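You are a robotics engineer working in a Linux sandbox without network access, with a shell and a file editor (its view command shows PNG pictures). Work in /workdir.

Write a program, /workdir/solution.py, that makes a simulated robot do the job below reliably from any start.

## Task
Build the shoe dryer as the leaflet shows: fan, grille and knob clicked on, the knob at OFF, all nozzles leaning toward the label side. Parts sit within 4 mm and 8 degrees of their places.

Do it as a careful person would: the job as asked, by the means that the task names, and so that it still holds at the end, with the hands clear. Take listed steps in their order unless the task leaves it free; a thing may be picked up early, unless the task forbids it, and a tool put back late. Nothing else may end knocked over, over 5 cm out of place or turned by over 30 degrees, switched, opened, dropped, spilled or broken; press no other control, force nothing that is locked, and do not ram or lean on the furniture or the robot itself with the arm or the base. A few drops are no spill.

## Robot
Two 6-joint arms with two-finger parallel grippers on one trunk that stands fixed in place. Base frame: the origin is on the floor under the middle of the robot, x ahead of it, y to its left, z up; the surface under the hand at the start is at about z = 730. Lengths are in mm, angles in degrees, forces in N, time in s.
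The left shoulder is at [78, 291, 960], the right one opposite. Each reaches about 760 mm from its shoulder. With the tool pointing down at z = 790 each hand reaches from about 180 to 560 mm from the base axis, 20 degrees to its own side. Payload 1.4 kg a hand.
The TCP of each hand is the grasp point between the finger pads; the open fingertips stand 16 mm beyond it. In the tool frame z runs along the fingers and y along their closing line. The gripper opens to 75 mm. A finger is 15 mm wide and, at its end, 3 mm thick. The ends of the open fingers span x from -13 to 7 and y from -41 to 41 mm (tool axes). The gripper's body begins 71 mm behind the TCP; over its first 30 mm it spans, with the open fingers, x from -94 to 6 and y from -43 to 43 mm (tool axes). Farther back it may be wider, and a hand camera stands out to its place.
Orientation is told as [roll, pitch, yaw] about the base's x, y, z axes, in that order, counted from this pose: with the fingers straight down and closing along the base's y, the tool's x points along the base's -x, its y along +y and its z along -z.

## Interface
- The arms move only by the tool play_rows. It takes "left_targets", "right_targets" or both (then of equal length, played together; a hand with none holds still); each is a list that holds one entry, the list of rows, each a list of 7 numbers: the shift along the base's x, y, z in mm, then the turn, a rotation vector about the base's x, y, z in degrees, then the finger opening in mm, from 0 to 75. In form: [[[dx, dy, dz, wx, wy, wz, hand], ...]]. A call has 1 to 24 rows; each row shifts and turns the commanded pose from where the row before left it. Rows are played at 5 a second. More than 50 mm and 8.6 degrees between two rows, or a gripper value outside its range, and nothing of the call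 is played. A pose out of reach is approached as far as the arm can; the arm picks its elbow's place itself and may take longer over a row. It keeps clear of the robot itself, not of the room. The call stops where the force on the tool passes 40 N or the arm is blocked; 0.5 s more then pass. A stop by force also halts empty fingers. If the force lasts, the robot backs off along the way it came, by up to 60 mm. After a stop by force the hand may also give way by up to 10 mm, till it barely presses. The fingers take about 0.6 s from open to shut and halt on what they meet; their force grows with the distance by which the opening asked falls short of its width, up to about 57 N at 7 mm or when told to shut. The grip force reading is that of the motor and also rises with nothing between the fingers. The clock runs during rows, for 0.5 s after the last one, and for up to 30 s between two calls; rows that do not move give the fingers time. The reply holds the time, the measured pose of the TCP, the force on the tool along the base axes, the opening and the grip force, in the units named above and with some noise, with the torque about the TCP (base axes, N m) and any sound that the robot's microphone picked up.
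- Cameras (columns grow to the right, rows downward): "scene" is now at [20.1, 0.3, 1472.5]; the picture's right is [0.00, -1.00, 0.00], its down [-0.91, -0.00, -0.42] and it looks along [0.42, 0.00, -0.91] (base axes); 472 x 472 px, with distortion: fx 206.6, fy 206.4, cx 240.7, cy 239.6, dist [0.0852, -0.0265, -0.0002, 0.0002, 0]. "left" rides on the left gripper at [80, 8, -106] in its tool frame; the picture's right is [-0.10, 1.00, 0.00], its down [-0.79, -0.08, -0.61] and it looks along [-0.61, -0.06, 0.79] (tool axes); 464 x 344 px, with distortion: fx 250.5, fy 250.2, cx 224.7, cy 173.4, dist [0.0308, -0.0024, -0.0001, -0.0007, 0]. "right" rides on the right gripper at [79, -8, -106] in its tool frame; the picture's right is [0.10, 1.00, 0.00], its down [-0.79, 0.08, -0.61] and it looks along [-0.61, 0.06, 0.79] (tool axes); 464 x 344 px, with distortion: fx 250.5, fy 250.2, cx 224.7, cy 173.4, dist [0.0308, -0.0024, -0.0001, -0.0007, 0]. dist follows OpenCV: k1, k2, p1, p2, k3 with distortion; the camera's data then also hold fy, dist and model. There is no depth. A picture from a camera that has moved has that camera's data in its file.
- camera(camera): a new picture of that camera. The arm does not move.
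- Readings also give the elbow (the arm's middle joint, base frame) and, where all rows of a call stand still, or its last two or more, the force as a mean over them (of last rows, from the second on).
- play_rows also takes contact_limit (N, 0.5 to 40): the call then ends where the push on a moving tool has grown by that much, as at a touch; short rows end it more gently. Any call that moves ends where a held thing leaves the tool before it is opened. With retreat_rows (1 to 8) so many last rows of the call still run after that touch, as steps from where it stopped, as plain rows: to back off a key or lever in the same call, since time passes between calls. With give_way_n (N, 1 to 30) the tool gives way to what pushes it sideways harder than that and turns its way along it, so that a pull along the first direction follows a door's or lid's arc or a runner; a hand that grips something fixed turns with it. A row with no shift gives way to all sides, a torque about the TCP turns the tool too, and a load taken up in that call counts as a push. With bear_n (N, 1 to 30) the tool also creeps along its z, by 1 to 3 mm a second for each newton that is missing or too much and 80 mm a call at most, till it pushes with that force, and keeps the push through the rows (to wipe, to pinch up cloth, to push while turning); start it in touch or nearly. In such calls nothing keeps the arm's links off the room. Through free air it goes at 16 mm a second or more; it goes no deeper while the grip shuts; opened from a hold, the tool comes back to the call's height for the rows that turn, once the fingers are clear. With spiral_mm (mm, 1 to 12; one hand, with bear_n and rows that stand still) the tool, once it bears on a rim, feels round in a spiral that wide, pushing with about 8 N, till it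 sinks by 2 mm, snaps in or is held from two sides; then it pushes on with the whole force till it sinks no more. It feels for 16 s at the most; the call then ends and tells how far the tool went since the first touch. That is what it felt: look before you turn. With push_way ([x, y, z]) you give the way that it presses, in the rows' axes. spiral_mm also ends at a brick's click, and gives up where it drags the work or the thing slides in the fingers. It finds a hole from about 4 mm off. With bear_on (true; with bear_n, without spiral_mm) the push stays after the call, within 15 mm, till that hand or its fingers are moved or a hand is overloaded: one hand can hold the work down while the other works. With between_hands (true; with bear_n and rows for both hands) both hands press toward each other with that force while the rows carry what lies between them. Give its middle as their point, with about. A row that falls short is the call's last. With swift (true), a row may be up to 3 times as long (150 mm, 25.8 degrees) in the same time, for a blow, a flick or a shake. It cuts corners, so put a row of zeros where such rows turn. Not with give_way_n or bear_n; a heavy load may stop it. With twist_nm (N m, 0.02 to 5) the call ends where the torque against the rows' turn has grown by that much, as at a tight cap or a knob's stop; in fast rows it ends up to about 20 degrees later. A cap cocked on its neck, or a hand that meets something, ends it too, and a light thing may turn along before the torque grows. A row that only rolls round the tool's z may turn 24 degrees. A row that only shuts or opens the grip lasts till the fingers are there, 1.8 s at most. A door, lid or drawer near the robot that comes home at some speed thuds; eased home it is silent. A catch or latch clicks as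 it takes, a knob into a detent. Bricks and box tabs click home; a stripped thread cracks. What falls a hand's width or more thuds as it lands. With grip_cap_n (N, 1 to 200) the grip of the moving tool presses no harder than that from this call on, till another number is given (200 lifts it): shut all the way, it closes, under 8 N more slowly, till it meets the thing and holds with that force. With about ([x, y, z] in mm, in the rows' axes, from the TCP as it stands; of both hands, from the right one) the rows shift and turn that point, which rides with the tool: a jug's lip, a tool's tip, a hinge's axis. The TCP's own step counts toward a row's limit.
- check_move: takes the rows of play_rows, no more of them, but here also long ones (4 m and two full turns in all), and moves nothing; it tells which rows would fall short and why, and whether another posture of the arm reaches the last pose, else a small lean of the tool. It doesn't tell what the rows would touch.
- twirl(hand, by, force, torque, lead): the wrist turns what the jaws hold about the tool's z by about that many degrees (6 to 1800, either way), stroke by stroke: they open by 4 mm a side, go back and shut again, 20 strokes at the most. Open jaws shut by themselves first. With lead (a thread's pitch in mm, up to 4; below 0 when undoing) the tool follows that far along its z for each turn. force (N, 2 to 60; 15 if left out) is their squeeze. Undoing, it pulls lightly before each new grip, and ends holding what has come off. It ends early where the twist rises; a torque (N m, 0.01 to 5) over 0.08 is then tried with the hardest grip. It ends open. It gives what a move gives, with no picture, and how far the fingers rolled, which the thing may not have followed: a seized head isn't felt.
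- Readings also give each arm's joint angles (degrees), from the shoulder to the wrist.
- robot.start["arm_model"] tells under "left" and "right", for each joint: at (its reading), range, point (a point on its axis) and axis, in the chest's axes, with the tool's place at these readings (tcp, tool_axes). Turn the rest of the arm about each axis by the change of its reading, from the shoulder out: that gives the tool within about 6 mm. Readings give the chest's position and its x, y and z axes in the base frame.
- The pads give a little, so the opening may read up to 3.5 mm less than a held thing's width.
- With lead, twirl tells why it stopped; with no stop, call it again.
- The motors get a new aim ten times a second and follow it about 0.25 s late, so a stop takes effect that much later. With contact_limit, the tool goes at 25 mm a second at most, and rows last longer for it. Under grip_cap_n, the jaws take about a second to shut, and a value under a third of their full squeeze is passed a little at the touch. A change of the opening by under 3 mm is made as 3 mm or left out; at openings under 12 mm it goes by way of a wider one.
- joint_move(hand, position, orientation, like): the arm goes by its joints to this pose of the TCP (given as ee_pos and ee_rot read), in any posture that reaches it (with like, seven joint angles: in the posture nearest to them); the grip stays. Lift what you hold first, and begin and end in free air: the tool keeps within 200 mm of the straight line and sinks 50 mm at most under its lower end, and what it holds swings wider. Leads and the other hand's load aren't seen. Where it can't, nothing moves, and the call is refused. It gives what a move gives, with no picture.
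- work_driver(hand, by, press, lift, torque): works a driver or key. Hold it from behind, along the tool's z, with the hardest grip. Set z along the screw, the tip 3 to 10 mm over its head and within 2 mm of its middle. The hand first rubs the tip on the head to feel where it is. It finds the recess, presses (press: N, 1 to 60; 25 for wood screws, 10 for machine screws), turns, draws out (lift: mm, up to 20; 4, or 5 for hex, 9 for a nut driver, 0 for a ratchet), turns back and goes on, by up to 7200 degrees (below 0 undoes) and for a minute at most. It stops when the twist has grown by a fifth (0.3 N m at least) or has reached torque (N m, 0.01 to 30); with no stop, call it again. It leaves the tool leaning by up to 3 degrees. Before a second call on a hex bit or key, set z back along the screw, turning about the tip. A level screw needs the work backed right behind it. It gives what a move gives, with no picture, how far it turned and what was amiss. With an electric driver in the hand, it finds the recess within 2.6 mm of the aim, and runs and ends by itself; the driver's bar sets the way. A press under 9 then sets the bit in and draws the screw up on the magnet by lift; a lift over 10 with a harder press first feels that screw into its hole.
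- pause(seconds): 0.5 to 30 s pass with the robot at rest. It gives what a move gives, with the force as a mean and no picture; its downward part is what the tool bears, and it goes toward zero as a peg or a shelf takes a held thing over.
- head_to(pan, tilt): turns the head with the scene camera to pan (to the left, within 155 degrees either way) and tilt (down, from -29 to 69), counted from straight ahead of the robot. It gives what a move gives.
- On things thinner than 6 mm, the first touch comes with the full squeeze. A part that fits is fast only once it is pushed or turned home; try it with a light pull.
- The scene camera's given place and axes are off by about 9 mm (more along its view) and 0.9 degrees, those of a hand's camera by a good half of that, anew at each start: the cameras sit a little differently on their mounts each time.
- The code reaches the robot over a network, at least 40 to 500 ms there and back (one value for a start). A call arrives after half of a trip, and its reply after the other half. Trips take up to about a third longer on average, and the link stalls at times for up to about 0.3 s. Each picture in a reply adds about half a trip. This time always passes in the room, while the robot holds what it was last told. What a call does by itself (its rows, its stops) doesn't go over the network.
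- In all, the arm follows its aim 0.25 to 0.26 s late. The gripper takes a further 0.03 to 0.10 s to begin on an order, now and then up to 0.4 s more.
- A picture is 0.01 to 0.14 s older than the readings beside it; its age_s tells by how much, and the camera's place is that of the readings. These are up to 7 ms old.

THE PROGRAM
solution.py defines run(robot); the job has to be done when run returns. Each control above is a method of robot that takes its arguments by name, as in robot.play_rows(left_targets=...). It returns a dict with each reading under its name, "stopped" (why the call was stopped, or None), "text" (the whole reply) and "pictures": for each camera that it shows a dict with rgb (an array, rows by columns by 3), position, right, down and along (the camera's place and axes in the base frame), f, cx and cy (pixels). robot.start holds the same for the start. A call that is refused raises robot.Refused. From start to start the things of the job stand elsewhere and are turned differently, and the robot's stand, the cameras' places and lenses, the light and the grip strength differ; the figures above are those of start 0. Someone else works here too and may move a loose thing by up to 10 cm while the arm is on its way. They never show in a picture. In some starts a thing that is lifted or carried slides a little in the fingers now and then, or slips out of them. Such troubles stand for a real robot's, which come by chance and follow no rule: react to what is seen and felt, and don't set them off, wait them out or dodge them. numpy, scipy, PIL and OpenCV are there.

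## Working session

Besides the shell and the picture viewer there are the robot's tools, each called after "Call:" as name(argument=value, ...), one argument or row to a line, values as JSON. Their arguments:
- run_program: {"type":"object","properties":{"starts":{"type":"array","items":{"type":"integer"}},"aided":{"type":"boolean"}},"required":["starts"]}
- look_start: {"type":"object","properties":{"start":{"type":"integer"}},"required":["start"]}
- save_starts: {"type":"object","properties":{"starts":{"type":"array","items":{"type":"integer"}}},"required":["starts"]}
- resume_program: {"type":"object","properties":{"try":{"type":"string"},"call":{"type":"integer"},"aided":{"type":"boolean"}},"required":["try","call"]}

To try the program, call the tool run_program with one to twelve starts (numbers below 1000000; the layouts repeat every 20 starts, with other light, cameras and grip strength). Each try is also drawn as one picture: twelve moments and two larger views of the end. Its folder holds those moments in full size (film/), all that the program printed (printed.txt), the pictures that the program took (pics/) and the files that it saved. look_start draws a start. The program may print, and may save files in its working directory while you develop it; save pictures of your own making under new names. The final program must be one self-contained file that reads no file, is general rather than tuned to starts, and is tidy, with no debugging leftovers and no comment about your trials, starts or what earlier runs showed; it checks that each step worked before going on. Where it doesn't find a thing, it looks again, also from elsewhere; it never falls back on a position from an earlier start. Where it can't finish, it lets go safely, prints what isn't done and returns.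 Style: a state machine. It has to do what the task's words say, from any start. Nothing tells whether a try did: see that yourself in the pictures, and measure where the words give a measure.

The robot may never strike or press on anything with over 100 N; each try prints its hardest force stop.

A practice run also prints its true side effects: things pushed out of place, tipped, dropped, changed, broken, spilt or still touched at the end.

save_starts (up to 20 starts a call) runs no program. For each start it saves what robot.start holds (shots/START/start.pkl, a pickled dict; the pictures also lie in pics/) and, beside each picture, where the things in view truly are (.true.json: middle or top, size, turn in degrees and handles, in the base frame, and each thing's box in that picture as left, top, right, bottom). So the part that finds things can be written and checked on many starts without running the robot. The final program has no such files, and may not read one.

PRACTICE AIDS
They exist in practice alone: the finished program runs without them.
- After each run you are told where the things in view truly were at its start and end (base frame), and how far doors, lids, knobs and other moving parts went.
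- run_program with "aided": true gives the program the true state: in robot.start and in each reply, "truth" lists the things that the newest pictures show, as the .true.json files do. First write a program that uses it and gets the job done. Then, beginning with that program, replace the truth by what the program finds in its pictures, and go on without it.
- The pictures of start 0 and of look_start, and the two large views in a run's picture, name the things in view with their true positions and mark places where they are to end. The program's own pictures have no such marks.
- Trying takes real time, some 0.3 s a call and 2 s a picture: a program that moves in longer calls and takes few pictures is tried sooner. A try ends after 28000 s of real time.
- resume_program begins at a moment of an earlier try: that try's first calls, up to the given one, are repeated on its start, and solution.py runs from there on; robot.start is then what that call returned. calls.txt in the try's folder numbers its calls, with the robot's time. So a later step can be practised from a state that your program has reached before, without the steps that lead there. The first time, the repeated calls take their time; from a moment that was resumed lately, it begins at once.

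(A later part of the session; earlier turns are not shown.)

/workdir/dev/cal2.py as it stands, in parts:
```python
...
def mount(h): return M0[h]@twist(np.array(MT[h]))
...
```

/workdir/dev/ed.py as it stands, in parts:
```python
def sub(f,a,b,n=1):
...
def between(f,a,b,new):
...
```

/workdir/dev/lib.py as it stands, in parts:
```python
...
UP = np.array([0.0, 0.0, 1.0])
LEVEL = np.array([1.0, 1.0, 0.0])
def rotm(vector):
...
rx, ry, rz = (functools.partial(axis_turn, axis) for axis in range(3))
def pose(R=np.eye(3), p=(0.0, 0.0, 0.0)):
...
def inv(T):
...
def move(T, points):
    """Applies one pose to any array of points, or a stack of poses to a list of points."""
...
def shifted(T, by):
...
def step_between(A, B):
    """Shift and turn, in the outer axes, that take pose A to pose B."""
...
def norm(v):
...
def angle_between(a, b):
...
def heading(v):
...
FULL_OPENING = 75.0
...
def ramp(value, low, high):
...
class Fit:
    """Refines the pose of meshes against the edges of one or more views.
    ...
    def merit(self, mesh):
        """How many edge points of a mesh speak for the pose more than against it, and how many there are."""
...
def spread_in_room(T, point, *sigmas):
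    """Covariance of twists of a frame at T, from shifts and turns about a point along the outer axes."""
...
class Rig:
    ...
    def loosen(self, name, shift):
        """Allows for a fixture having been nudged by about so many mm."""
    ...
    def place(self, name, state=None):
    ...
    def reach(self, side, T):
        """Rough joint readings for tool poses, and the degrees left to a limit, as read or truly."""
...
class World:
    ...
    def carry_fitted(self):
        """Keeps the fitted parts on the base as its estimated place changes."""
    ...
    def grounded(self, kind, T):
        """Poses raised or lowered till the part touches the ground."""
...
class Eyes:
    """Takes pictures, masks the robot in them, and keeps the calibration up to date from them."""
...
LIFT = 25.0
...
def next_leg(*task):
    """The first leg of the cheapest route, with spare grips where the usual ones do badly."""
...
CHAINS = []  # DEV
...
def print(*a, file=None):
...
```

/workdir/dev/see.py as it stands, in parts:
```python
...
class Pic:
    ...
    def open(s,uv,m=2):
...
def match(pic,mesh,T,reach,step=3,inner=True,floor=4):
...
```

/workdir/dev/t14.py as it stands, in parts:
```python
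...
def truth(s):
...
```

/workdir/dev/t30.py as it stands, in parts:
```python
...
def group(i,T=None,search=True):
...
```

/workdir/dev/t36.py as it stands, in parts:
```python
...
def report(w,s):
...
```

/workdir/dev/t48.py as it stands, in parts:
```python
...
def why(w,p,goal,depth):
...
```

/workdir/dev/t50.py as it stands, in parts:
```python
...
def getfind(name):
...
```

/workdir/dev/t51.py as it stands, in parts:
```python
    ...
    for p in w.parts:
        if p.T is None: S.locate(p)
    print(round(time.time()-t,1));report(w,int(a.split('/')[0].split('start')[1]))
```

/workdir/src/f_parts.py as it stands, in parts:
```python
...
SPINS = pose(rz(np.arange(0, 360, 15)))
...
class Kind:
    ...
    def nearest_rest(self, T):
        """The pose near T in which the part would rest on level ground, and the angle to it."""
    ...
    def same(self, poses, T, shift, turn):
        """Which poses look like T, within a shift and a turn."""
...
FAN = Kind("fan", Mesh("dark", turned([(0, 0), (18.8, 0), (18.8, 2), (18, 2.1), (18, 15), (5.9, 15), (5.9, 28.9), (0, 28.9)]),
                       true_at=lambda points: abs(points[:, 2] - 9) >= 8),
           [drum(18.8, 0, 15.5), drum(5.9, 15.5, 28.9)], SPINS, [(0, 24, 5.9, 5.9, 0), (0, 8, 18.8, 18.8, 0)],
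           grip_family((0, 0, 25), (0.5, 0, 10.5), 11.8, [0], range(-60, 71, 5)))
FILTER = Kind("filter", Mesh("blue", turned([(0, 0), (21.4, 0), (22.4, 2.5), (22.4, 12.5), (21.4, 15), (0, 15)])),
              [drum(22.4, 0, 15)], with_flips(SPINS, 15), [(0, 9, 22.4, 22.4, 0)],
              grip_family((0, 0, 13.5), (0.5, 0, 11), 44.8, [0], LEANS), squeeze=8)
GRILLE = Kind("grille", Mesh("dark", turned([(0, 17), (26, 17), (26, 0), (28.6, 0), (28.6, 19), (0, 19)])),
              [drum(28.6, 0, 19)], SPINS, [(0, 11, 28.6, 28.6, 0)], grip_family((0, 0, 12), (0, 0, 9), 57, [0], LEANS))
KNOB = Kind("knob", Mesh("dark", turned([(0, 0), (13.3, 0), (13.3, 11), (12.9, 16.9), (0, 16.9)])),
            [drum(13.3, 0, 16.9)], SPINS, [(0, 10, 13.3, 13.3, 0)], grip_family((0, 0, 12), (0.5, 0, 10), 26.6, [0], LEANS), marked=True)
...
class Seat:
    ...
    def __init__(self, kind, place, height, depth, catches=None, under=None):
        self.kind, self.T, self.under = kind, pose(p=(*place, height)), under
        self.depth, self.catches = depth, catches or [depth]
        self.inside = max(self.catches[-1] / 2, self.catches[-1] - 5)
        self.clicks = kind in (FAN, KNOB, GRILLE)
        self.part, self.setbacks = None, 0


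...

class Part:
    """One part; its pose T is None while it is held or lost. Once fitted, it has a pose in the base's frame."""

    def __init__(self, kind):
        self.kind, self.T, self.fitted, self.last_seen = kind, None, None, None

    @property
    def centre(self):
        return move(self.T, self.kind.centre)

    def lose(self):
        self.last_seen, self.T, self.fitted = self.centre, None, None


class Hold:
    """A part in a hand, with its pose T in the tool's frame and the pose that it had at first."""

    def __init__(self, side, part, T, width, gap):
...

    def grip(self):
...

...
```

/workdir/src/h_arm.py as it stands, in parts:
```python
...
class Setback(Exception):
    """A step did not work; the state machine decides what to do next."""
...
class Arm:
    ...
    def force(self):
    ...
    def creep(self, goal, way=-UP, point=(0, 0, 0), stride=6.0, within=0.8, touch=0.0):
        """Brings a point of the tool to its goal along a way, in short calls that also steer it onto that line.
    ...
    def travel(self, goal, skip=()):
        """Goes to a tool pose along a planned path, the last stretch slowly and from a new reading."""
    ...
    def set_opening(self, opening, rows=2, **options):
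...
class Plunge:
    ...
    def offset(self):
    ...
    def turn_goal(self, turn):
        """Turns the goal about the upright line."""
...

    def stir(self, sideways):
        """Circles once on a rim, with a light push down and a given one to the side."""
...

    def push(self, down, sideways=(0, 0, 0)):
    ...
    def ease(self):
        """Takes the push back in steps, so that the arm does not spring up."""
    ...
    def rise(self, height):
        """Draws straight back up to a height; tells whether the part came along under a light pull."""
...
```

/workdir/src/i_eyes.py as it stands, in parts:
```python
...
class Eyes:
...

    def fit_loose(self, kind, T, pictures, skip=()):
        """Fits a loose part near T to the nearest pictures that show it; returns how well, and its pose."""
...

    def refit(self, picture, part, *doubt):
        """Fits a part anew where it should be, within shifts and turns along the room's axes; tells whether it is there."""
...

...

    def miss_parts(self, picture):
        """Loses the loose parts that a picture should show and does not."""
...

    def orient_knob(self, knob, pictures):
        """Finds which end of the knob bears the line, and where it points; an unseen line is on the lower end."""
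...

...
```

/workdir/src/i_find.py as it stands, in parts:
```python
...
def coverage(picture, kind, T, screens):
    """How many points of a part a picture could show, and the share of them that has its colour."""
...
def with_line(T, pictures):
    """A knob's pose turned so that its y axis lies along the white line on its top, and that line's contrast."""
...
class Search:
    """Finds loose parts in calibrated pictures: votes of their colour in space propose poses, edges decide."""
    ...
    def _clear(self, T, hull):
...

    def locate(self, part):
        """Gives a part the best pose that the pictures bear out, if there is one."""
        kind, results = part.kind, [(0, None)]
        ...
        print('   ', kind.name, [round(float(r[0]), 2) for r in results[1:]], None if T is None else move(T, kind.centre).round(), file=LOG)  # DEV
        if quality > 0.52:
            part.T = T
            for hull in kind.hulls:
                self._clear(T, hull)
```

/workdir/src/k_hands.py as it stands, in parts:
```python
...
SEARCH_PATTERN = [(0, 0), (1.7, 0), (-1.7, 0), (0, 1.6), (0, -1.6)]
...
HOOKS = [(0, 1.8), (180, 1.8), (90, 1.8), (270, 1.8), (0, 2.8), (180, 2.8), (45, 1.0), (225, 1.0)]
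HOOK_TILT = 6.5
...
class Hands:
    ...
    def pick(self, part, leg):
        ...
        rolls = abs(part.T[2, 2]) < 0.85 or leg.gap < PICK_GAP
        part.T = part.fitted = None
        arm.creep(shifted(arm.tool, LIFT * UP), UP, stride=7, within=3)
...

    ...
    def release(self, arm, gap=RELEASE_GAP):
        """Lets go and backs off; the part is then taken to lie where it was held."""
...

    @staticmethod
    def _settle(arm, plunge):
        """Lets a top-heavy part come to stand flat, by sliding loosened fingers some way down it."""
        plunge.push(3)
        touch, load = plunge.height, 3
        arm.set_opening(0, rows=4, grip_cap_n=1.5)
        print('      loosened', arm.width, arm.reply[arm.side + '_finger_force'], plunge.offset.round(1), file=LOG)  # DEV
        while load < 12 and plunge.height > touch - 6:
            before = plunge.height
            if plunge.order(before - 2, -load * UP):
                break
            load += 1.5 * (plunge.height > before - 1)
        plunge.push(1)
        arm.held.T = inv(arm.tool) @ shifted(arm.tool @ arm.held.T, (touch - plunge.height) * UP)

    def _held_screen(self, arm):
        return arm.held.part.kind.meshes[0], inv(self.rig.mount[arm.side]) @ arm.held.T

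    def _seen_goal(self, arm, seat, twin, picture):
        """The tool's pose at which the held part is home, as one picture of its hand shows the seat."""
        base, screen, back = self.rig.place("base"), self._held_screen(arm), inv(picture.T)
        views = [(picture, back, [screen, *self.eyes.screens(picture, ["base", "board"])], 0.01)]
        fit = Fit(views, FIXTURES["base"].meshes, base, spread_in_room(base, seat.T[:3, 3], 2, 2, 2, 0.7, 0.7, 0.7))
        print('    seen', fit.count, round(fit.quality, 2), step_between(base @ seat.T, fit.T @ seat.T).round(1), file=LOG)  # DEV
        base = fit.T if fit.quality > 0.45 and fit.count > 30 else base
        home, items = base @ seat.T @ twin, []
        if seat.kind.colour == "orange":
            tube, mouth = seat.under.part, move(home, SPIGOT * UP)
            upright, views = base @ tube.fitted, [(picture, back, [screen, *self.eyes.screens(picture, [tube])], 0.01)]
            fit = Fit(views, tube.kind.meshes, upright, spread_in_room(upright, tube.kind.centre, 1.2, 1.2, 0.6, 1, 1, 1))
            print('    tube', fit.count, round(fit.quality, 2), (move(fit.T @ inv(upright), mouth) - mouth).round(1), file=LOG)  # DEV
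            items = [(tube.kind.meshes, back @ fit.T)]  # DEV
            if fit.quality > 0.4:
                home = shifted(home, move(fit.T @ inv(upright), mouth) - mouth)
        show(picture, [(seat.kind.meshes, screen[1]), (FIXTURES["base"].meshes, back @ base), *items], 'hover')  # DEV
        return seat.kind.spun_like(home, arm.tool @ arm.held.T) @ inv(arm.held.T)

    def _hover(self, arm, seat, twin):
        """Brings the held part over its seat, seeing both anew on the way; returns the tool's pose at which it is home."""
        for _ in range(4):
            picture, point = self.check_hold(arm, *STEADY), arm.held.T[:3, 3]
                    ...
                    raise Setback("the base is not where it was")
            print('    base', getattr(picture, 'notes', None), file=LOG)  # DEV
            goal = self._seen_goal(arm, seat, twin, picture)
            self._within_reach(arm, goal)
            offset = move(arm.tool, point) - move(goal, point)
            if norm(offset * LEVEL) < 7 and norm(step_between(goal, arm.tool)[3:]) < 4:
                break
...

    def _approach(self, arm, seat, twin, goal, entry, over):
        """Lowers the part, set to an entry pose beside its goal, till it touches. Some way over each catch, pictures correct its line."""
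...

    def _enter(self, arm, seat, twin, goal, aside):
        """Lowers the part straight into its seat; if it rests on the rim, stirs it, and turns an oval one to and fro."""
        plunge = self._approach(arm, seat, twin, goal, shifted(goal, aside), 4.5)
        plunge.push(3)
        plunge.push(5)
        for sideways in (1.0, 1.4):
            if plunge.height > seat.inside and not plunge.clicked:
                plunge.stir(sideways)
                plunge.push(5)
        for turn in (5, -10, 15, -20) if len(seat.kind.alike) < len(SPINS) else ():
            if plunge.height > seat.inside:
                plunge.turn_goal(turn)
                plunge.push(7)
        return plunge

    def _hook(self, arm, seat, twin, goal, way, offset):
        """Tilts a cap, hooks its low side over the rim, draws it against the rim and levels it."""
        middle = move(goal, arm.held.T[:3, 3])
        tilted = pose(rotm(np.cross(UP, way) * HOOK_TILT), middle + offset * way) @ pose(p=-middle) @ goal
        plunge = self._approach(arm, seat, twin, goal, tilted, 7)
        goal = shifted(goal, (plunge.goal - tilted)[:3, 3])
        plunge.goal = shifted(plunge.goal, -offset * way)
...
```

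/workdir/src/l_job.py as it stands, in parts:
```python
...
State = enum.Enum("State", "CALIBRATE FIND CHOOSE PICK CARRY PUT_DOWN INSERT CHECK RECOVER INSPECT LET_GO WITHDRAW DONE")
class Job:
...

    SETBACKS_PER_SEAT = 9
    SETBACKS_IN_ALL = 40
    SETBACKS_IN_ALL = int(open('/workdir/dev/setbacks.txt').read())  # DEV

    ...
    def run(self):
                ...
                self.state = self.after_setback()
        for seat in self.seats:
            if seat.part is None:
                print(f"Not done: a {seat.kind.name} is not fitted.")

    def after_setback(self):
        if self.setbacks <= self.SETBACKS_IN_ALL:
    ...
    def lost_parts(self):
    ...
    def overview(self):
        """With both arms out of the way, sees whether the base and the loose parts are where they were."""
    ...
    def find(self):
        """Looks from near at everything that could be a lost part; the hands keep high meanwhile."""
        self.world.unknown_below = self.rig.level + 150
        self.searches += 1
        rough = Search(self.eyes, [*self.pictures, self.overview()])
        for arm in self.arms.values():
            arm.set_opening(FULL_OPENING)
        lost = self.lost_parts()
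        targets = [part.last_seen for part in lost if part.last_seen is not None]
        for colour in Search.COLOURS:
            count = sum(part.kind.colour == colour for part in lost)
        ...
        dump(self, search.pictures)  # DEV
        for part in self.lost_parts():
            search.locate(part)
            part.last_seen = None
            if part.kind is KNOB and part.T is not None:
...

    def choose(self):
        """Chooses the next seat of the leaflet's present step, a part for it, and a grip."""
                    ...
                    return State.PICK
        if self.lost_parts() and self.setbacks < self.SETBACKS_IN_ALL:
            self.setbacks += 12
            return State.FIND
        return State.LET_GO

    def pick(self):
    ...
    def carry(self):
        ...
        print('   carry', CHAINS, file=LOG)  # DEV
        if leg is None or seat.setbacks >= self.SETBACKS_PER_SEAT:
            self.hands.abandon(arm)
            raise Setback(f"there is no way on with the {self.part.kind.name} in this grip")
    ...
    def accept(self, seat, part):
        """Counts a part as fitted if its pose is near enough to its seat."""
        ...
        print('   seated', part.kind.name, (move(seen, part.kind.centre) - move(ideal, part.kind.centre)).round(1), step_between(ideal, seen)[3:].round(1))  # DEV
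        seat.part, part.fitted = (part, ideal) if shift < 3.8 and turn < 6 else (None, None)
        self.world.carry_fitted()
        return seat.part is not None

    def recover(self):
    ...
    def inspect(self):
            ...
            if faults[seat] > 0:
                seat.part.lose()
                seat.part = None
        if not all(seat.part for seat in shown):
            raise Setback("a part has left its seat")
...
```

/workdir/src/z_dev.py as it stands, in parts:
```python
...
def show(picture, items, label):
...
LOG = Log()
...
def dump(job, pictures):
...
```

```bash
cd /workdir; python3 - <<'E'
import re,glob,collections
for f in sorted(glob.glob('runs/041*/log.txt')+glob.glob('runs/039*/log.txt')):
    L=open(f).read().split('\n');kind=None;seq=[];last=''
    for l in L:
        m=re.match(r'   ([a-z ]+) \[(\(|None)',l)
        if m and 'carry' not in l and 'base' not in l: kind=m.group(1)
        if 'servo' in l: seq=[]
        m=re.match(r'      (order|stir) \S+ (\[[^\]]*\] )?\[([^\]]*)\] \[',l)
        if m:
            o=[float(x) for x in m.group(3).split()]
            if m.group(1)=='stir' and not any(s.startswith('S') for s in seq): seq=[last]
            last='%.1f,%.1f,%.0f'%tuple(o)
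            seq.append(('S' if m.group(1)=='stir' else '')+last)
        if l.startswith('   try') and any(s.startswith('S') for s in seq) and 'start21' not in f: print(f[5:16],kind,'OK ' if 'True' in l else 'NO ',' '.join(seq[:9]))
E
```

```text
039_start17 knob NO  1.9,-0.8,9 S3.4,-2.3,9 2.2,-1.5,9 S8.4,-1.0,10 7.2,-0.0,10
039_start17 knob NO  1.8,0.8,10 S0.5,-0.2,9 0.5,-0.2,9 S5.6,0.6,10 4.7,1.0,9
039_start17 knob OK  -1.3,-0.2,9 S1.4,-1.1,10 1.5,0.2,10 S1.5,1.1,4 -0.6,2.2,-0 -0.3,1.1,-1 -0.4,0.6,-2 -1.2,0.4,-3 -1.5,0.1,-5
039_start17 long tube OK  2.6,-2.5,16 S3.2,-0.6,16 1.9,-1.8,16 S-0.6,1.1,4 -2.1,0.2,0 -2.7,0.6,-1 -3.7,-0.1,-2
039_start17 long tube NO  2.4,1.3,15 S2.2,-0.2,15 1.4,0.2,15 S3.2,0.0,15 1.7,0.8,15
039_start17 long tube NO  2.9,2.1,15 S3.7,0.4,15 2.6,1.1,14 S3.8,0.3,15 2.3,1.6,14
039_start17 short tube OK  0.7,-0.2,15 S1.0,2.5,8 -1.2,2.8,-1 -1.5,2.1,-2 -1.8,2.6,-2
039_start19 knob OK  -2.0,0.2,9 S0.8,-0.0,0 0.0,0.2,-1 -0.3,0.4,-1 -0.7,0.9,-2 -0.6,1.3,-4
039_start19 long tube NO  2.4,2.6,13 S3.6,1.9,14 2.3,2.8,13 S4.7,0.9,14 3.0,2.2,14
039_start19 long tube NO  2.4,2.6,14 S3.2,0.9,14 2.4,1.7,14 S2.7,0.3,14 1.5,0.9,14
039_start19 long tube OK  -2.3,-1.5,14 S0.0,-1.8,14 -0.4,0.1,5 -1.3,0.5,-2 -1.7,-1.4,-4
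039_start19 short tube NO  1.4,-0.2,14 S3.0,0.5,15 1.4,-0.2,14 S3.6,1.1,15 1.3,-0.4,14
039_start19 short tube OK  0.3,0.2,14 S2.8,0.3,15 1.3,-0.7,14 S-0.5,2.2,5 -3.3,1.2,-1 -3.4,1.7,-2 -3.9,2.0,-3
039_start6/ knob NO  1.5,-0.4,9 S2.2,0.2,9 1.4,-0.3,9 S2.9,-0.3,9 2.0,-1.1,9
039_start6/ knob NO  1.6,1.5,8 S3.1,1.8,9 2.3,1.9,9 S3.3,0.5,9 2.5,0.3,8
039_start6/ knob NO  -1.5,1.1,9 S1.2,1.2,9 -0.0,0.4,9 S0.9,0.1,9 0.6,-0.5,9
039_start6/ long tube NO  -0.3,0.7,12 S0.3,-0.5,12 -0.8,0.2,12 S1.6,-1.1,12 -0.3,0.1,12
039_start6/ long tube NO  -0.2,0.1,12 S1.2,-1.2,12 -0.6,0.5,11 S1.6,-1.8,12 -0.4,-0.7,12
039_start6/ long tube NO  -2.4,1.4,21 S-1.1,1.2,21 -2.2,1.5,18 S-0.4,0.9,19 -2.1,1.0,16
039_start6/ long tube NO  -0.8,0.3,11 S0.2,0.1,12 -0.8,0.1,11 S0.4,-0.3,12 -0.8,0.3,11
039_start6/ long tube NO  -0.9,-1.8,12 S0.5,-1.7,12 -0.8,-1.6,11 S0.5,-2.1,12 -0.8,-1.8,11
039_start6/ long tube NO  -2.5,1.6,19 S-0.8,1.5,18 -2.1,1.4,17 S-0.8,0.9,15 -2.0,1.3,14
039_start6/ long tube NO  -1.1,-0.5,19 S0.7,-0.7,18 -0.5,-0.7,17 S1.3,-1.2,16 -1.0,-1.1,14
039_start6/ long tube NO  -2.2,-0.4,12 S-1.4,-1.2,13 -2.2,-0.7,12 S-1.0,-1.0,13 -1.6,-0.6,12
039_start6/ short tube OK  3.8,-0.4,18 S4.3,1.6,19 3.6,0.6,19 S2.2,1.5,12 -0.6,1.6,4 -0.2,1.9,2 -0.4,1.8,1 -0.9,2.1,0 -1.0,2.3,-0
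041_start20 fan OK  -0.3,-0.6,14 S1.8,0.1,7 0.6,-0.6,0 0.1,-0.5,-1 0.1,-0.3,-2 -1.1,-0.5,-3
041_start20 filter OK  2.3,-1.0,4 S1.4,0.1,1 0.8,-0.4,1
041_start20 long tube OK  1.3,1.3,14 S2.6,0.4,15 1.9,0.5,15 S1.1,-2.3,3 -0.9,-1.2,-1 -1.3,-1.4,-2 -1.1,-2.3,-4
041_start23 short tube OK  0.5,0.0,15 S-0.7,2.5,6 -2.8,2.0,-1 -2.3,2.8,-1 -2.7,2.6,-3
041_start25 knob OK  0.5,-0.6,9 S1.5,-1.4,9 0.6,-0.9,9 S2.4,-0.6,4 1.1,0.4,-1 0.8,0.2,-1 -0.3,0.4,-3 -0.8,-0.0,-4
041_start25 short tube NO  0.9,1.0,16 S4.5,0.8,17 3.7,1.4,16 S8.8,0.2,17 8.3,0.9,16 6.5,0.3,15 8.2,1.6,16 6.2,0.8,16 9.8,2.1,16
041_start25 short tube NO  1.3,0.8,16 S2.2,0.4,17 1.6,0.6,16 S3.1,0.3,17 2.1,1.5,16 0.8,0.3,16 2.7,2.2,16 0.9,-0.0,16 4.6,2.4,16
041_start27 fan NO  -0.9,-0.4,12 S0.9,0.7,13 -0.1,0.0,12 S2.0,1.2,13 0.2,0.3,12
041_start27 knob NO  1.6,1.7,9 S3.1,1.3,9 2.3,2.0,9 S4.1,0.8,9 2.9,2.0,9
041_start27 knob OK  -0.4,0.5,9 S0.0,-2.1,3 -1.6,-1.3,-1 -2.3,-0.1,-2 -2.0,-0.4,-3 -2.5,0.3,-4 -2.7,0.2,-5
041_start27 short tube NO  2.1,1.0,15 S4.4,0.7,15 3.7,1.2,15 S6.2,0.8,16 5.1,1.8,15 5.7,2.0,14 7.6,2.6,14 9.8,3.3,15 9.8,2.4,14
```

```bash
cd /workdir/dev; cat > /tmp/e1.py <<'E'
import sys; sys.path.insert(0,'/workdir/dev')
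from ed import *
# contact centring
sub('h_arm.py','''    def stir(self, sideways):''','''    def centre(self):
        """Slides the point back onto its line, bearing lightly on the rim that it has met."""
        self.push(1.5)
        rim = self.height
        for _ in range(4):
            if norm(self.offset * LEVEL) > 0.7 and self.height > rim - 1.5:
                self.trim -= 0.8 * self.offset * LEVEL
                self.push(1.5)

    def stir(self, sideways):''')
between('k_hands.py','''    def _enter(''','''    def _hook(''','''    def _enter(self, arm, seat, twin, goal, aside):
        """Lowers the part straight into its seat; if it rests on the rim, stirs it, and turns an oval one to and fro."""
        plunge = self._approach(arm, seat, twin, goal, shifted(goal, aside), 4.5)
        plunge.push(3)
        plunge.push(5)
        for sideways in (0, 1.0, 1.4):
            if plunge.height > seat.inside and not plunge.clicked:
                plunge.centre()
                if sideways:
                    plunge.stir(sideways)
                plunge.push(5)
        for turn in (5, -10, 15, -20) if len(seat.kind.alike) < len(SPINS) else ():
            if seat.inside < plunge.height < seat.catches[-1] - 1.5 and norm(plunge.offset * LEVEL) < 3.5:
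                plunge.turn_goal(turn)
                plunge.push(7)
        return plunge

''')
between('k_hands.py','''    def _hook(''','''        goal = shifted(goal, (plunge.goal - tilted)''','''    @staticmethod
    def _tilted(arm, goal, way, offset):
        """The tool's pose at which a cap is set off along a way, with that side low."""
        middle = move(goal, arm.held.T[:3, 3])
        return pose(rotm(np.cross(UP, way) * HOOK_TILT), middle + offset * way) @ pose(p=-middle) @ goal

    def _hook(self, arm, seat, twin, goal, way, offset):
        """Tilts a cap, hooks its low side over the rim, draws it against the rim and levels it."""
        tilted = self._tilted(arm, goal, way, offset)
        plunge = self._approach(arm, seat, twin, goal, tilted, 7)
''')
between('k_hands.py','''    @staticmethod
    def _press_home''',None,'''    @staticmethod
    def _press_home(seat, plunge, slack):
        """Pushes on a part that has found its way in; tells whether it has clicked, or else come down to within the slack."""
        height = plunge.height
        if height > seat.inside and not plunge.clicked:
            return False
        for load in range(9, 34, 4) if seat.clicks else () if seat.kind is FILTER else (8, 11, 14, 18):
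            if plunge.clicked or plunge.push(load) or plunge.arm.force[2] > 33:
                break
            height = plunge.height + 0.14 * (load - 5)
            if not seat.clicks and height < 1.5 and load > 10:
                break
        return plunge.clicked if seat.clicks else height < min(slack, seat.inside + 0.7)

    def insert(self, arm, seat, target):
        """Fits the held part into its seat and lets go of it."""
        twin, slack = inv(self.rig.place("base") @ seat.T) @ target, 3.5
        arm.travel(shifted(target, (seat.depth + LIFT) * UP) @ inv(arm.held.T))
        goal = self._hover(arm, seat, twin)
        for first, second in HOOKS if seat.kind is GRILLE else SEARCH_PATTERN:
            view = rz(heading(goal[:3, :3] @ (arm.held.T - self.rig.mount[arm.side])[:3, 3]))
            if seat.kind is GRILLE:
                way = view @ rz(first)[:, 0]
                if self.rig.reach(arm.side, shifted(self._tilted(arm, goal, way, second), np.outer((0, 25), UP)))[1].min() < 0.5:
                    continue
                plunge = self._hook(arm, seat, twin, goal, way, second)
            else:
                plunge = self._enter(arm, seat, twin, goal, view @ (first, second, 0))
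            home = self._press_home(seat, plunge, slack)
            print('   try', (first, second), home, plunge.offset.round(1), plunge.load)  # DEV
            slack += 3.5 * (plunge.height < seat.inside)
            plunge.ease()
            self.rig.loosen("base", 0.7)
            if home or not plunge.rise(seat.depth + (16 if seat.kind is GRILLE else 8)):
                seat.pressed = True
                return self.release(arm)
            goal = self._hover(arm, seat, twin)
        arm.creep(shifted(arm.tool, 15 * UP), UP, within=3)
        raise Setback(f"the {seat.kind.name} does not go in")
''')
sub('k_hands.py','''            print('    base', getattr(picture, 'notes', None), file=LOG)  # DEV
''','''            print('    base', getattr(picture, 'notes', None), file=LOG)  # DEV
            self.eyes.miss_parts(picture, [screen], loose=False)
            if not seat.ready:
                raise Setback(f"the {seat.under.kind.name} has left its seat")
''')
between('i_eyes.py','''    def miss_parts(''','''    def orient_knob''','''    def miss_parts(self, picture, more=(), loose=True):
        """Loses the parts that a picture should show and does not; the fan cannot be told from its dark well."""
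        for part in self.world.parts:
            if part.T is not None and (part.kind is not FAN if part.seat else loose):
                shown, share = coverage(picture, part.kind, part.T, [*self.screens(picture, [part]), *more])
                if shown > 0.6 and share < 0.3 or (part.seat and part.kind is FILTER and shown > 0.2 and share < 0.1):
                    print('  gone', part.kind.name, picture.camera, round(shown, 2), round(share, 2))  # DEV
                    show(picture, [(part.kind.meshes, inv(picture.T) @ part.T)], 'gone')  # DEV
                    part.lose()

''')
sub('f_parts.py','''        self.part, self.setbacks = None, 0
''','''        self.part, self.pressed, self.setbacks = None, False, 0

    @property
    def ready(self):
        return self.under is None or self.under.part is not None
''')
between('f_parts.py','''class Part:''','''class Hold:''','''class Part:
    """One part; its pose T is None while it is held or lost. Once fitted, it has a seat and a pose in the base's frame."""

    def __init__(self, kind):
        self.kind, self.T, self.seat, self.fitted, self.last_seen = kind, None, None, None, None

    @property
    def centre(self):
        return move(self.T, self.kind.centre)

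    def lose(self):
        if self.seat:
            self.seat.part = None
        self.last_seen, self.T, self.seat, self.fitted = self.centre, None, None, None


''')
sub('k_hands.py',"part.T = part.fitted = None","part.T = None")
sub('l_job.py','''        seat.part, part.fitted = (part, ideal) if shift < 3.8 and turn < 6 else (None, None)
        self.world.carry_fitted()
        return seat.part is not None
''','''        if shift < 3.8 and turn < 6 and seat.ready:
            seat.part, part.seat, part.fitted = part, seat, ideal
            self.world.carry_fitted()
        return part.seat is not None
''')
sub('l_job.py','''                seat.part.lose()
                seat.part = None
''','''                seat.part.lose()
''')
sub('l_job.py','''        if leg is None or seat.setbacks >= self.SETBACKS_PER_SEAT:
''','''        if leg is None or seat.setbacks >= self.SETBACKS_PER_SEAT or not seat.ready:
''')
sub('l_job.py','SETBACKS_PER_SEAT = 9','SETBACKS_PER_SEAT = 18')
sub('l_job.py','''    SETBACKS_IN_ALL = 40
''','''    SETBACKS_IN_ALL = 50
''')
sub('l_job.py','''        self.world.unknown_below = self.rig.level + 150
        self.searches += 1
        rough = Search(self.eyes, [*self.pictures, self.overview()])
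        for arm in self.arms.values():
            arm.set_opening(FULL_OPENING)
        lost = self.lost_parts()
''','''        self.world.unknown_below = self.rig.level + 150
        self.searches += 1
        rough = Search(self.eyes, [*self.pictures, self.overview()])
        for arm in self.arms.values():
            arm.set_opening(FULL_OPENING)
        lost = self.lost_parts()
        self.world.unknown_below = self.rig.level + 15 + 2 * max((part.kind.radius for part in lost), default=0)
''')
sub('l_job.py','''        for part in self.lost_parts():
            search.locate(part)
''','''        for seat in self.seats:
            self.find_in_seat(seat, search)
        for part in self.lost_parts():
            search.locate(part, 0.6 - 0.06 * self.searches)
''')
sub('l_job.py','''    def choose(self):''','''    def find_in_seat(self, seat, search):
        """Sees whether a lost part is in a seat; unless it was pressed home there, it will be fitted anew."""
        part = next((part for part in self.lost_parts() if part.kind is seat.kind), None)
        if part and seat.part is None and seat.setbacks + seat.pressed:
            home = self.rig.place("base") @ seat.T
            quality, T = self.eyes.fit_loose(part.kind, home, search.pictures, resting=False)
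            print('    in seat', part.kind.name, round(quality, 2), step_between(home, T).round(1), file=LOG)  # DEV
            if quality > 0.6 and part.kind.same(T, home, 9, 20):
                search.settle(part, with_line(T, search.pictures)[0] if part.kind is KNOB else T)
                part.last_seen = None
                if seat.pressed:
                    self.accept(seat, part)

    def choose(self):''')
sub('i_find.py','''    def locate(self, part):
        """Gives a part the best pose that the pictures bear out, if there is one."""''','''    def locate(self, part, enough):
        """Gives a part the best pose that the pictures bear out, if that fits well enough."""''')
sub('i_find.py','''        if quality > 0.52:
            part.T = T
            for hull in kind.hulls:
                self._clear(T, hull)
''','''        if quality > enough:
            self.settle(part, T)

    def settle(self, part, T):
        """Gives a part its pose, and takes its votes out of the search."""
        part.T = T
        for hull in part.kind.hulls:
            self._clear(T, hull)
''')
between('i_eyes.py','''    def fit_loose(''','''    def refit(''','''    def fit_loose(self, kind, T, pictures, resting=True):
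        """Fits a part near T, as a rule at rest on the ground, to the nearest pictures that show it; returns how well, and its pose."""
        views = []
        for picture in sorted(pictures, key=lambda picture: norm(picture.T[:3, 3] - T[:3, 3])):
            screens = self.screens(picture)
            if len(views) < 5 and coverage(picture, kind, T, screens)[0] > 0.45:
                views.append((picture, inv(picture.T), screens, 0.8))
        if not views:
            return 0.0, T
        fit = Fit(views, kind.meshes, T, spread_in_room(T, kind.centre, 6, 6, 4, 10, 10, 12))
        rest, askew = kind.nearest_rest(fit.T)
        rest = self.world.grounded(kind, rest)
        if askew < 12 and abs(rest[2, 3] - fit.T[2, 3]) < 6:
            flat = Fit(views, kind.meshes, rest, spread_in_room(rest, kind.centre, 3, 3, 0.8, 0.5, 0.5, 6), (3, 2, 2))
            fit = flat if flat.quality > fit.quality - 0.05 else fit
        share = np.mean([coverage(picture, kind, fit.T, screens)[1] for picture, _, screens, _ in views])
        floating = resting * abs(self.world.grounded(kind, fit.T)[2, 3] - fit.T[2, 3])
        likely = ramp(floating, 22, 5) * (0.6 if kind is FAN and fit.T[2, 2] < -0.4 else 1)
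        return fit.quality * ramp(share, 0.35, 0.75) * ramp(fit.count, 0, 50) * likely, fit.T

''')
sub('l_job.py','''        if self.lost_parts() and self.setbacks < self.SETBACKS_IN_ALL:
            self.setbacks += 12
            return State.FIND
        return State.LET_GO
''','''        for part in {part for _, _, part in options}:
            part.lose()
        self.setbacks += 10
        return State.FIND if self.setbacks < self.SETBACKS_IN_ALL else State.LET_GO
''')
sub('/workdir/dev/t51.py','S.locate(p)','S.locate(p,.5)')
E
python3 /tmp/e1.py; cd ..; grep -n "fit_loose\|\.fitted" src/*.py | cut -c1-170; python3 build.py; cd dev; cat >> ../src/z_dev.py <<'E'
E
python3 - <<'E'
from t48 import *
Part.seat=None
job=lib.load('/workdir/runs/041_start22/state224.pkl');w=job.world;p=next(p for p in w.parts if p.kind is FAN)
T=pose(rz(180)@ry(29));p.T=shifted(T,np.array([215,106,752])-move(T,FAN.centre));B=job.rig.place('base');seat=job.seats[0]
print(next_leg(w,p,B@seat.T,seat.depth,None,()) is not None,CHAINS);why(w,p,B@seat.T,seat.depth)
E
python3 t51.py 041_start22/find139.pkl 041_start22/find224.pkl 041_start22/find259.pkl 041_start22/find326.pkl 2>&1 | grep -E "fan|=="
```

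```text
src/f_parts.py:241:        self.kind, self.T, self.seat, self.fitted, self.last_seen = kind, None, None, None, None
src/f_parts.py:250:        self.last_seen, self.T, self.seat, self.fitted = self.centre, None, None, None
src/g_world.py:25:            if part.fitted is not None:
src/g_world.py:26:                part.T = self.rig.place("base") @ part.fitted
src/i_eyes.py:58:    def fit_loose(self, kind, T, pictures, resting=True):
src/i_find.py:169:            other = self.eyes.fit_loose(kind, start, self.pictures)
src/i_find.py:177:            fits = [self.eyes.fit_loose(kind, T, self.pictures) for T in poses]
src/k_hands.py:157:            upright, views = base @ tube.fitted, [(picture, back, [screen, *self.eyes.screens(picture, [tube])], 0.01)]
src/l_job.py:122:            quality, T = self.eyes.fit_loose(part.kind, home, search.pictures, resting=False)
src/l_job.py:141:            loose = [part for part in self.world.parts if part.kind is seat.kind and part.T is not None and part.fitted is None]
src/l_job.py:212:            seat.part, part.seat, part.fitted = part, seat, ideal
True [(10.0, [('right', [222.0, 106.0, 739.0], 7), ('right', [263.0, -218.0, 740.0], 30), ('left', [263.0, -218.0, 740.0], 25), ('left', [479.0, 44.0, 770.0], 25)])]
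   fan [215. 106. 752.] up [-0.48  0.    0.87] z [-0.48  0.    0.87] goal [479.  44. 770.] 240
   ok 10.0 [('right', [222.0, 106.0, 739.0], 7), ('right', [263.0, -218.0, 740.0], 30), ('left', [263.0, -218.0, 740.0], 25), ('left', [479.0, 44.0, 770.0], 25)]
== 041_start22/find139.pkl
  OFF fan [477.61  44.28 815.19] [266.61 -59.72  63.19] 16 29
== 041_start22/find224.pkl
  MISSING fan
== 041_start22/find259.pkl
  MISSING fan
== 041_start22/find326.pkl
  OFF fan [213.7  106.45 752.36] [2.7  2.45 0.36] 32 29
```

```bash
cd /workdir/dev; cat t36.py | head -40; ls ../runs/*/find*.pkl | awk -F/ '{print $3"/"$4}' | sort -t/ -k1,1 -k2.5n | awk -F/ '!s[$1]++' | tr '\n' ' '
```

```text
from t22 import *
def setup(rig,white):
    w=World(rig);w.parts=[Part(s.kind) for st in leaflet_steps() for s in st];w.parts.sort(key=lambda p:KINDS.index(p.kind))
    e=Eyes(None,w,{},np.random.default_rng(0));e.white=white;return w,e
def report(w,s):
    th=[t for t in truth(s) if t['name'] in KN]
    for p in w.parts:
        if p.T is None: print('  MISSING',p.kind.name);continue
        v=move(p.T,p.kind.verts);c=p.centre
        t=min([t for t in th if KN[t['name']] is p.kind],key=lambda t:norm(t['centre']-c),default=None)
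        if t is None: print('  no truth',p.kind.name,c);continue
        tilt=angle_between(p.T[:3,2],UP);d=abs(tilt-t['tilt']);d=min(d,abs(180-tilt-t['tilt'])) if 'tube' in t['name'] or 'filter' in t['name'] else d
        if norm(c-t['centre'])>3.5 or d>4: print('  OFF',p.kind.name,c,(c-t['centre']),round(tilt),t['tilt'])
if __name__=='__main__':
  for s in map(int,sys.argv[1:]):
    rig,white,P=load_survey(f'012_start{s}','survey2');w,e=setup(rig,white);w.table=search_table(P[-1],rig.level,rig.place("board"));print(w.table.verts[::2,:2].round().tolist());t=time.time()
    S=Search(e,P);print('layout',s,len(S.cells),round(time.time()-t,1))
    for p in w.parts: S.locate(p)
    print(round(time.time()-t,1));report(w,s)
031_start11/find141.pkl 033_start11/find256.pkl 034_start11/find1110.pkl 037_start10/find123.pkl 037_start18/find139.pkl 038_start1/find131.pkl 038_start12/find152.pkl 038_start18/find150.pkl 038_start4/find133.pkl 039_start17/find133.pkl 039_start19/find143.pkl 039_start6/find137.pkl 039_start9/find146.pkl 040_start4/find137.pkl 040_start9/find134.pkl 041_start20/find151.pkl 041_start21/find127.pkl 041_start22/find139.pkl 041_start23/find127.pkl 041_start25/find136.pkl 041_start27/find135.pkl 
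```

```bash
cd /workdir/dev; cat >> ../src/z_dev.py <<'E'
Part.seat = None  # DEV
E
cd ..; python3 build.py; cd dev; cat > t62.py <<'E'
from t50 import *
import pickle
FIRST='037_start10/find123.pkl 037_start18/find139.pkl 038_start1/find131.pkl 038_start12/find152.pkl 038_start4/find133.pkl 039_start17/find133.pkl 039_start19/find143.pkl 039_start6/find137.pkl 039_start9/find146.pkl 041_start20/find151.pkl 041_start21/find127.pkl 041_start22/find139.pkl 041_start23/find127.pkl 041_start25/find136.pkl 041_start27/find135.pkl 041_start22/find224.pkl 041_start22/find259.pkl'.split()
if __name__=='__main__':
  rows=[];F0=Eyes.fit_loose;made=[];I0=Fit.__init__
  def init(s,*a,**k): I0(s,*a,**k);made.append(s)
  Fit.__init__=init
  def fl(s,kind,T,pictures,resting=True):
    made.clear();q,U=F0(s,kind,T,pictures,resting)
    if made:
        f=next(f for f in made if f.T is U);m,c=f.merit(kind.meshes[0]);cen=move(U,kind.centre)
        t=min([t for t in th if KN[t['name']] is kind],key=lambda t:norm(t['centre']-cen));tilt=angle_between(U[:3,2],UP);d=abs(tilt-t['tilt'])
        if len(kind.twins)in(4,48) or kind in(KNOB,GRILLE): d=min(d,abs(180-tilt-t['tilt']))
        rows.append((a,kind.name,norm(t['centre']-cen),d,q,f.quality,f.count,m,c))
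    return q,U
  Eyes.fit_loose=fl
  for a in FIRST[int(sys.argv[1])::2]:
    th=[t for t in truth(int(a.split('/')[0].split('start')[1])%20) if t['name'] in KN]
    w,e,P=getfind(a);S=Search(e,P)
    for p in w.parts:
        if p.T is None: S.locate(p,.52)
    print(a);report(w,int(a.split('/')[0].split('start')[1])%20)
  pickle.dump(rows,open(f'/tmp/rows{sys.argv[1]}.pkl','wb'))
E
time (OMP_NUM_THREADS=1 python3 t62.py 0 > /tmp/o0.txt &  OMP_NUM_THREADS=1 python3 t62.py 1 > /tmp/o1.txt; wait); cat /tmp/o0.txt /tmp/o1.txt | grep -B1 -E "OFF|MISS" | cut -c1-120
python3 - <<'E'
import pickle,numpy as np,cv2
R=pickle.load(open('/tmp/rows0.pkl','rb'))+pickle.load(open('/tmp/rows1.pkl','rb'));kinds=sorted({r[1] for r in R});ims=[]
for k in kinds:
    im=np.full((420,420,3),255,np.uint8)
    for g in range(0,11): cv2.line(im,(10+40*g,0),(10+40*g,420),(225,)*3);cv2.line(im,(0,10+40*g),(420,10+40*g),(225,)*3)
    for a,n,dist,d,q,fq,fc,m,c in R:
        if n==k:
            ok=dist<6 and d<7;r=m/(c+8)*(q/max(fq,1e-3)/max(min(fc/50,1),1e-3))
            cv2.circle(im,(int(10+400*q),int(410-400*max(r,0))),3,(0,170,0) if ok else (0,0,255) if dist>12 or d>25 else (0,180,255),-1)
    cv2.putText(im,k,(14,30),0,.7,(0,0,0),2);ims.append(im)
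cv2.imwrite('/workdir/v/a.png',np.vstack([np.hstack(ims[:4]),np.hstack(ims[4:])]))
E
```

```text
037_start10/find123.pkl
  OFF long tube [546.87 336.58 806.42] [3.87 0.58 1.42] 0 0
  OFF short tube [519.4  224.52 778.06] [4.4  0.52 1.06] 0 0
  OFF short tube [ 645.04 -343.15  745.54] [ 130.04 -567.15  -31.46] 90 0
  OFF large nozzle [454.62 340.22 780.49] [3.62 0.22 0.49] 0 0
  MISSING large nozzle
  OFF filter [306.99 143.48 747.9 ] [2.99 0.48 0.9 ] 6 0
038_start1/find131.pkl
  OFF knob [ 317.59 -138.4   747.99] [ 1.59  1.6  -0.01] 176 0
--
039_start19/find143.pkl
  OFF short tube [ 677.95 -355.86  767.21] [  68.95 -481.86   -9.79] 0 0
039_start9/find146.pkl
  OFF long tube [666.5  353.72 795.82] [5.5  1.72 0.82] 0 0
  OFF long tube [ 375.1  -375.48  804.86] [ 4.1   2.52 -0.14] 1 0
  OFF short tube [555.61 336.54 778.13] [5.61 1.54 1.13] 0 0
  OFF short tube [ 709.08 -269.97  743.22] [7.08 0.03 0.22] 90 90
  OFF grille [385.35 -30.37 749.56] [5.35 1.63 0.56] 0 0
  OFF fan [351.79 384.38 754.96] [5.79 1.38 0.96] 0 0
  OFF knob [ 328.5  -138.3   748.55] [5.5  1.7  0.55] 180 0
  OFF large nozzle [ 515.62 -260.4   780.67] [5.62 1.6  0.67] 0 0
  OFF large nozzle [430.37 326.99 785.06] [5.37 1.99 1.06] 9 9
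  OFF small nozzle [537.54 253.26 771.83] [5.54 1.26 0.83] 0 0
  OFF small nozzle [ 486.8  -171.79  771.72] [5.8  1.21 0.72] 0 0
  OFF filter [ 398.19 -130.62  751.02] [5.19 1.38 4.02] 20 0
041_start21/find127.pkl
  OFF fan [253.82 394.84 754.28] [3.82 1.84 0.28] 0 0
  OFF large nozzle [425.49 444.49 779.93] [ 3.49  1.49 -0.07] 0 0
  OFF filter [223.74 190.66 745.95] [ 3.74  0.66 -0.05] 23 26
041_start23/find127.pkl
  OFF long tube [629.85 194.6  806.22] [5.85 0.6  1.22] 0 0
  OFF long tube [ 386.95 -416.66  805.39] [4.95 0.34 0.39] 0 0
  OFF short tube [ 548.04 -282.81  777.99] [5.04 0.19 0.99] 0 0
  OFF short tube [629.6  261.8  778.37] [5.6  0.8  1.37] 0 0
  OFF grille [360.6  -55.33 750.  ] [5.6  0.67 1.  ] 0 0
  OFF fan [349.78 307.31 755.12] [6.78 1.31 1.12] 0 0
  OFF knob [ 350.83 -185.11  748.61] [5.83 0.89 0.61] 178 0
  OFF large nozzle [499.56 324.77 780.84] [6.56 0.77 0.84] 0 0
  OFF large nozzle [ 474.24 -388.96  757.31] [5.24 0.04 1.31] 68 67
  OFF small nozzle [499.34 238.63 772.01] [6.34 0.63 1.01] 0 0
  OFF small nozzle [ 422.23 -261.39  775.66] [5.23 0.61 0.66] 0 0
  OFF filter [329.87 174.54 747.97] [5.87 0.54 0.97] 0 0
041_start27/find135.pkl
  OFF fan [416.89 331.25 754.83] [ 3.89 -0.75  0.83] 0 0
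  OFF knob [ 377.91 -286.37  748.87] [ 0.91 -0.37  0.87] 180 0
041_start22/find259.pkl
  OFF long tube [565.7  343.49 795.32] [3.7  1.49 0.32] 0 0
  OFF short tube [450.77 338.88 778.07] [3.77 1.88 1.07] 0 0
  OFF grille [242.42  23.38 749.97] [3.42 2.38 0.97] 0 0
  MISSING fan
  OFF knob [283.13 -54.66 748.48] [3.13 2.34 0.48] 0 0
  OFF large nozzle [421.43 433.96 780.24] [4.43 1.96 0.24] 0 0
  OFF small nozzle [302.4  314.67 771.48] [3.4  1.67 0.48] 0 0
  OFF filter [ 267.82 -123.69  747.67] [2.82 2.31 0.67] 0 0
--
038_start12/find152.pkl
  OFF long tube [ 565.06 -475.93  804.7 ] [-3.94  1.07 -0.3 ] 0 0
  OFF knob [ 258.96 -259.63  744.2 ] [-3.04  1.37 -0.8 ] 141 37
  OFF large nozzle [ 432.11 -467.08  779.79] [-3.89  1.92 -0.21] 0 0
039_start17/find133.pkl
  OFF short tube [633.47 404.16 777.36] [-72.53 769.16  34.36] 0 90
  OFF knob [ 304.21 -163.13  742.79] [-0.79  1.87 -0.21] 93 85
039_start6/find137.pkl
  OFF long tube [517.34 391.57 805.73] [-2.66  3.57  0.73] 0 0
  OFF long tube [ 536.57 -331.86  806.07] [3.57 4.14 1.07] 0 0
  OFF short tube [548.32 458.17 778.15] [-2.68  4.17  1.15] 0 0
  OFF short tube [ 615.72 -287.6   768.23] [3.72 4.4  1.23] 0 0
  OFF fan [454.37 466.26 754.91] [-2.63  3.26  0.91] 2 0
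  OFF large nozzle [ 374.59 -300.88  780.77] [3.59 2.12 0.77] 0 0
  OFF large nozzle [380.05 475.1  780.65] [-2.95  3.1   0.65] 0 0
  OFF small nozzle [ 478.6  -121.87  772.07] [1.6  3.13 1.07] 0 0
  OFF filter [473.16 299.72 748.53] [-1.84  3.72  1.53] 0 0
041_start20/find151.pkl
  OFF long tube [585.36 292.88 805.81] [250.36 743.88  58.81] 0 90
  OFF long tube [ 337.46 -447.19  748.9 ] [2.46 3.81 1.9 ] 90 90
  OFF short tube [ 516.14 -154.72  778.17] [1.14 3.28 1.17] 0 0
  OFF short tube [584.52 352.86 778.  ] [0.52 3.86 1.  ] 0 0
  OFF grille [262.85 -33.99 747.34] [1.85 3.01 0.34] 16 17
  OFF knob [ 334.64 -113.81  749.16] [1.64 3.19 1.16] 0 0
  OFF large nozzle [405.52 449.6  780.58] [0.52 3.6  0.58] 0 0
  OFF large nozzle [ 441.14 -398.02  744.99] [2.14 3.98 0.99] 62 62
  OFF small nozzle [ 457.93 -191.97  772.03] [1.93 3.03 1.03] 0 0
041_start22/find139.pkl
  OFF long tube [565.71 343.48 795.31] [3.71 1.48 0.31] 0 0
  OFF short tube [450.81 339.3  777.66] [3.81 2.3  0.66] 0 0
  OFF grille [242.41  23.41 750.  ] [3.41 2.41 1.  ] 0 0
  OFF fan [477.61  44.28 815.19] [266.61 -59.72  63.19] 16 29
  OFF knob [283.28 -54.62 748.51] [3.28 2.38 0.51] 0 0
  OFF large nozzle [421.43 433.97 780.23] [4.43 1.97 0.23] 0 0
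  OFF small nozzle [302.45 314.71 771.5 ] [3.45 1.71 0.5 ] 0 0
  OFF filter [ 267.83 -123.7   747.71] [2.83 2.3  0.71] 0 0
041_start25/find136.pkl
  OFF long tube [661.89 206.46 794.73] [ 4.89 -1.54 -0.27] 0 0
  OFF short tube [608.22 288.48 776.71] [ 4.22 -0.52 -0.29] 0 0
  MISSING fan
  OFF large nozzle [440.52 372.88 779.87] [ 5.52 -0.12 -0.13] 1 0
  OFF small nozzle [501.06 244.77 771.7 ] [ 5.06 -0.23  0.7 ] 0 0
  OFF filter [333.25 223.66 747.16] [4.25 1.66 0.16] 0 0
041_start22/find224.pkl
  OFF long tube [565.7  343.49 795.32] [3.7  1.49 0.32] 0 0
  OFF short tube [450.77 338.88 778.07] [3.77 1.88 1.07] 0 0
  OFF grille [242.42  23.38 749.97] [3.42 2.38 0.97] 0 0
  MISSING fan
  OFF knob [283.13 -54.66 748.48] [3.13 2.34 0.48] 0 0
  OFF large nozzle [421.43 433.96 780.24] [4.43 1.96 0.24] 0 0
  OFF small nozzle [302.4  314.67 771.48] [3.4  1.67 0.48] 0 0
  OFF filter [ 267.82 -123.69  747.67] [2.82 2.31 0.67] 0 0
real	4m8.566s
user	7m21.784s
sys	0m8.231s
```

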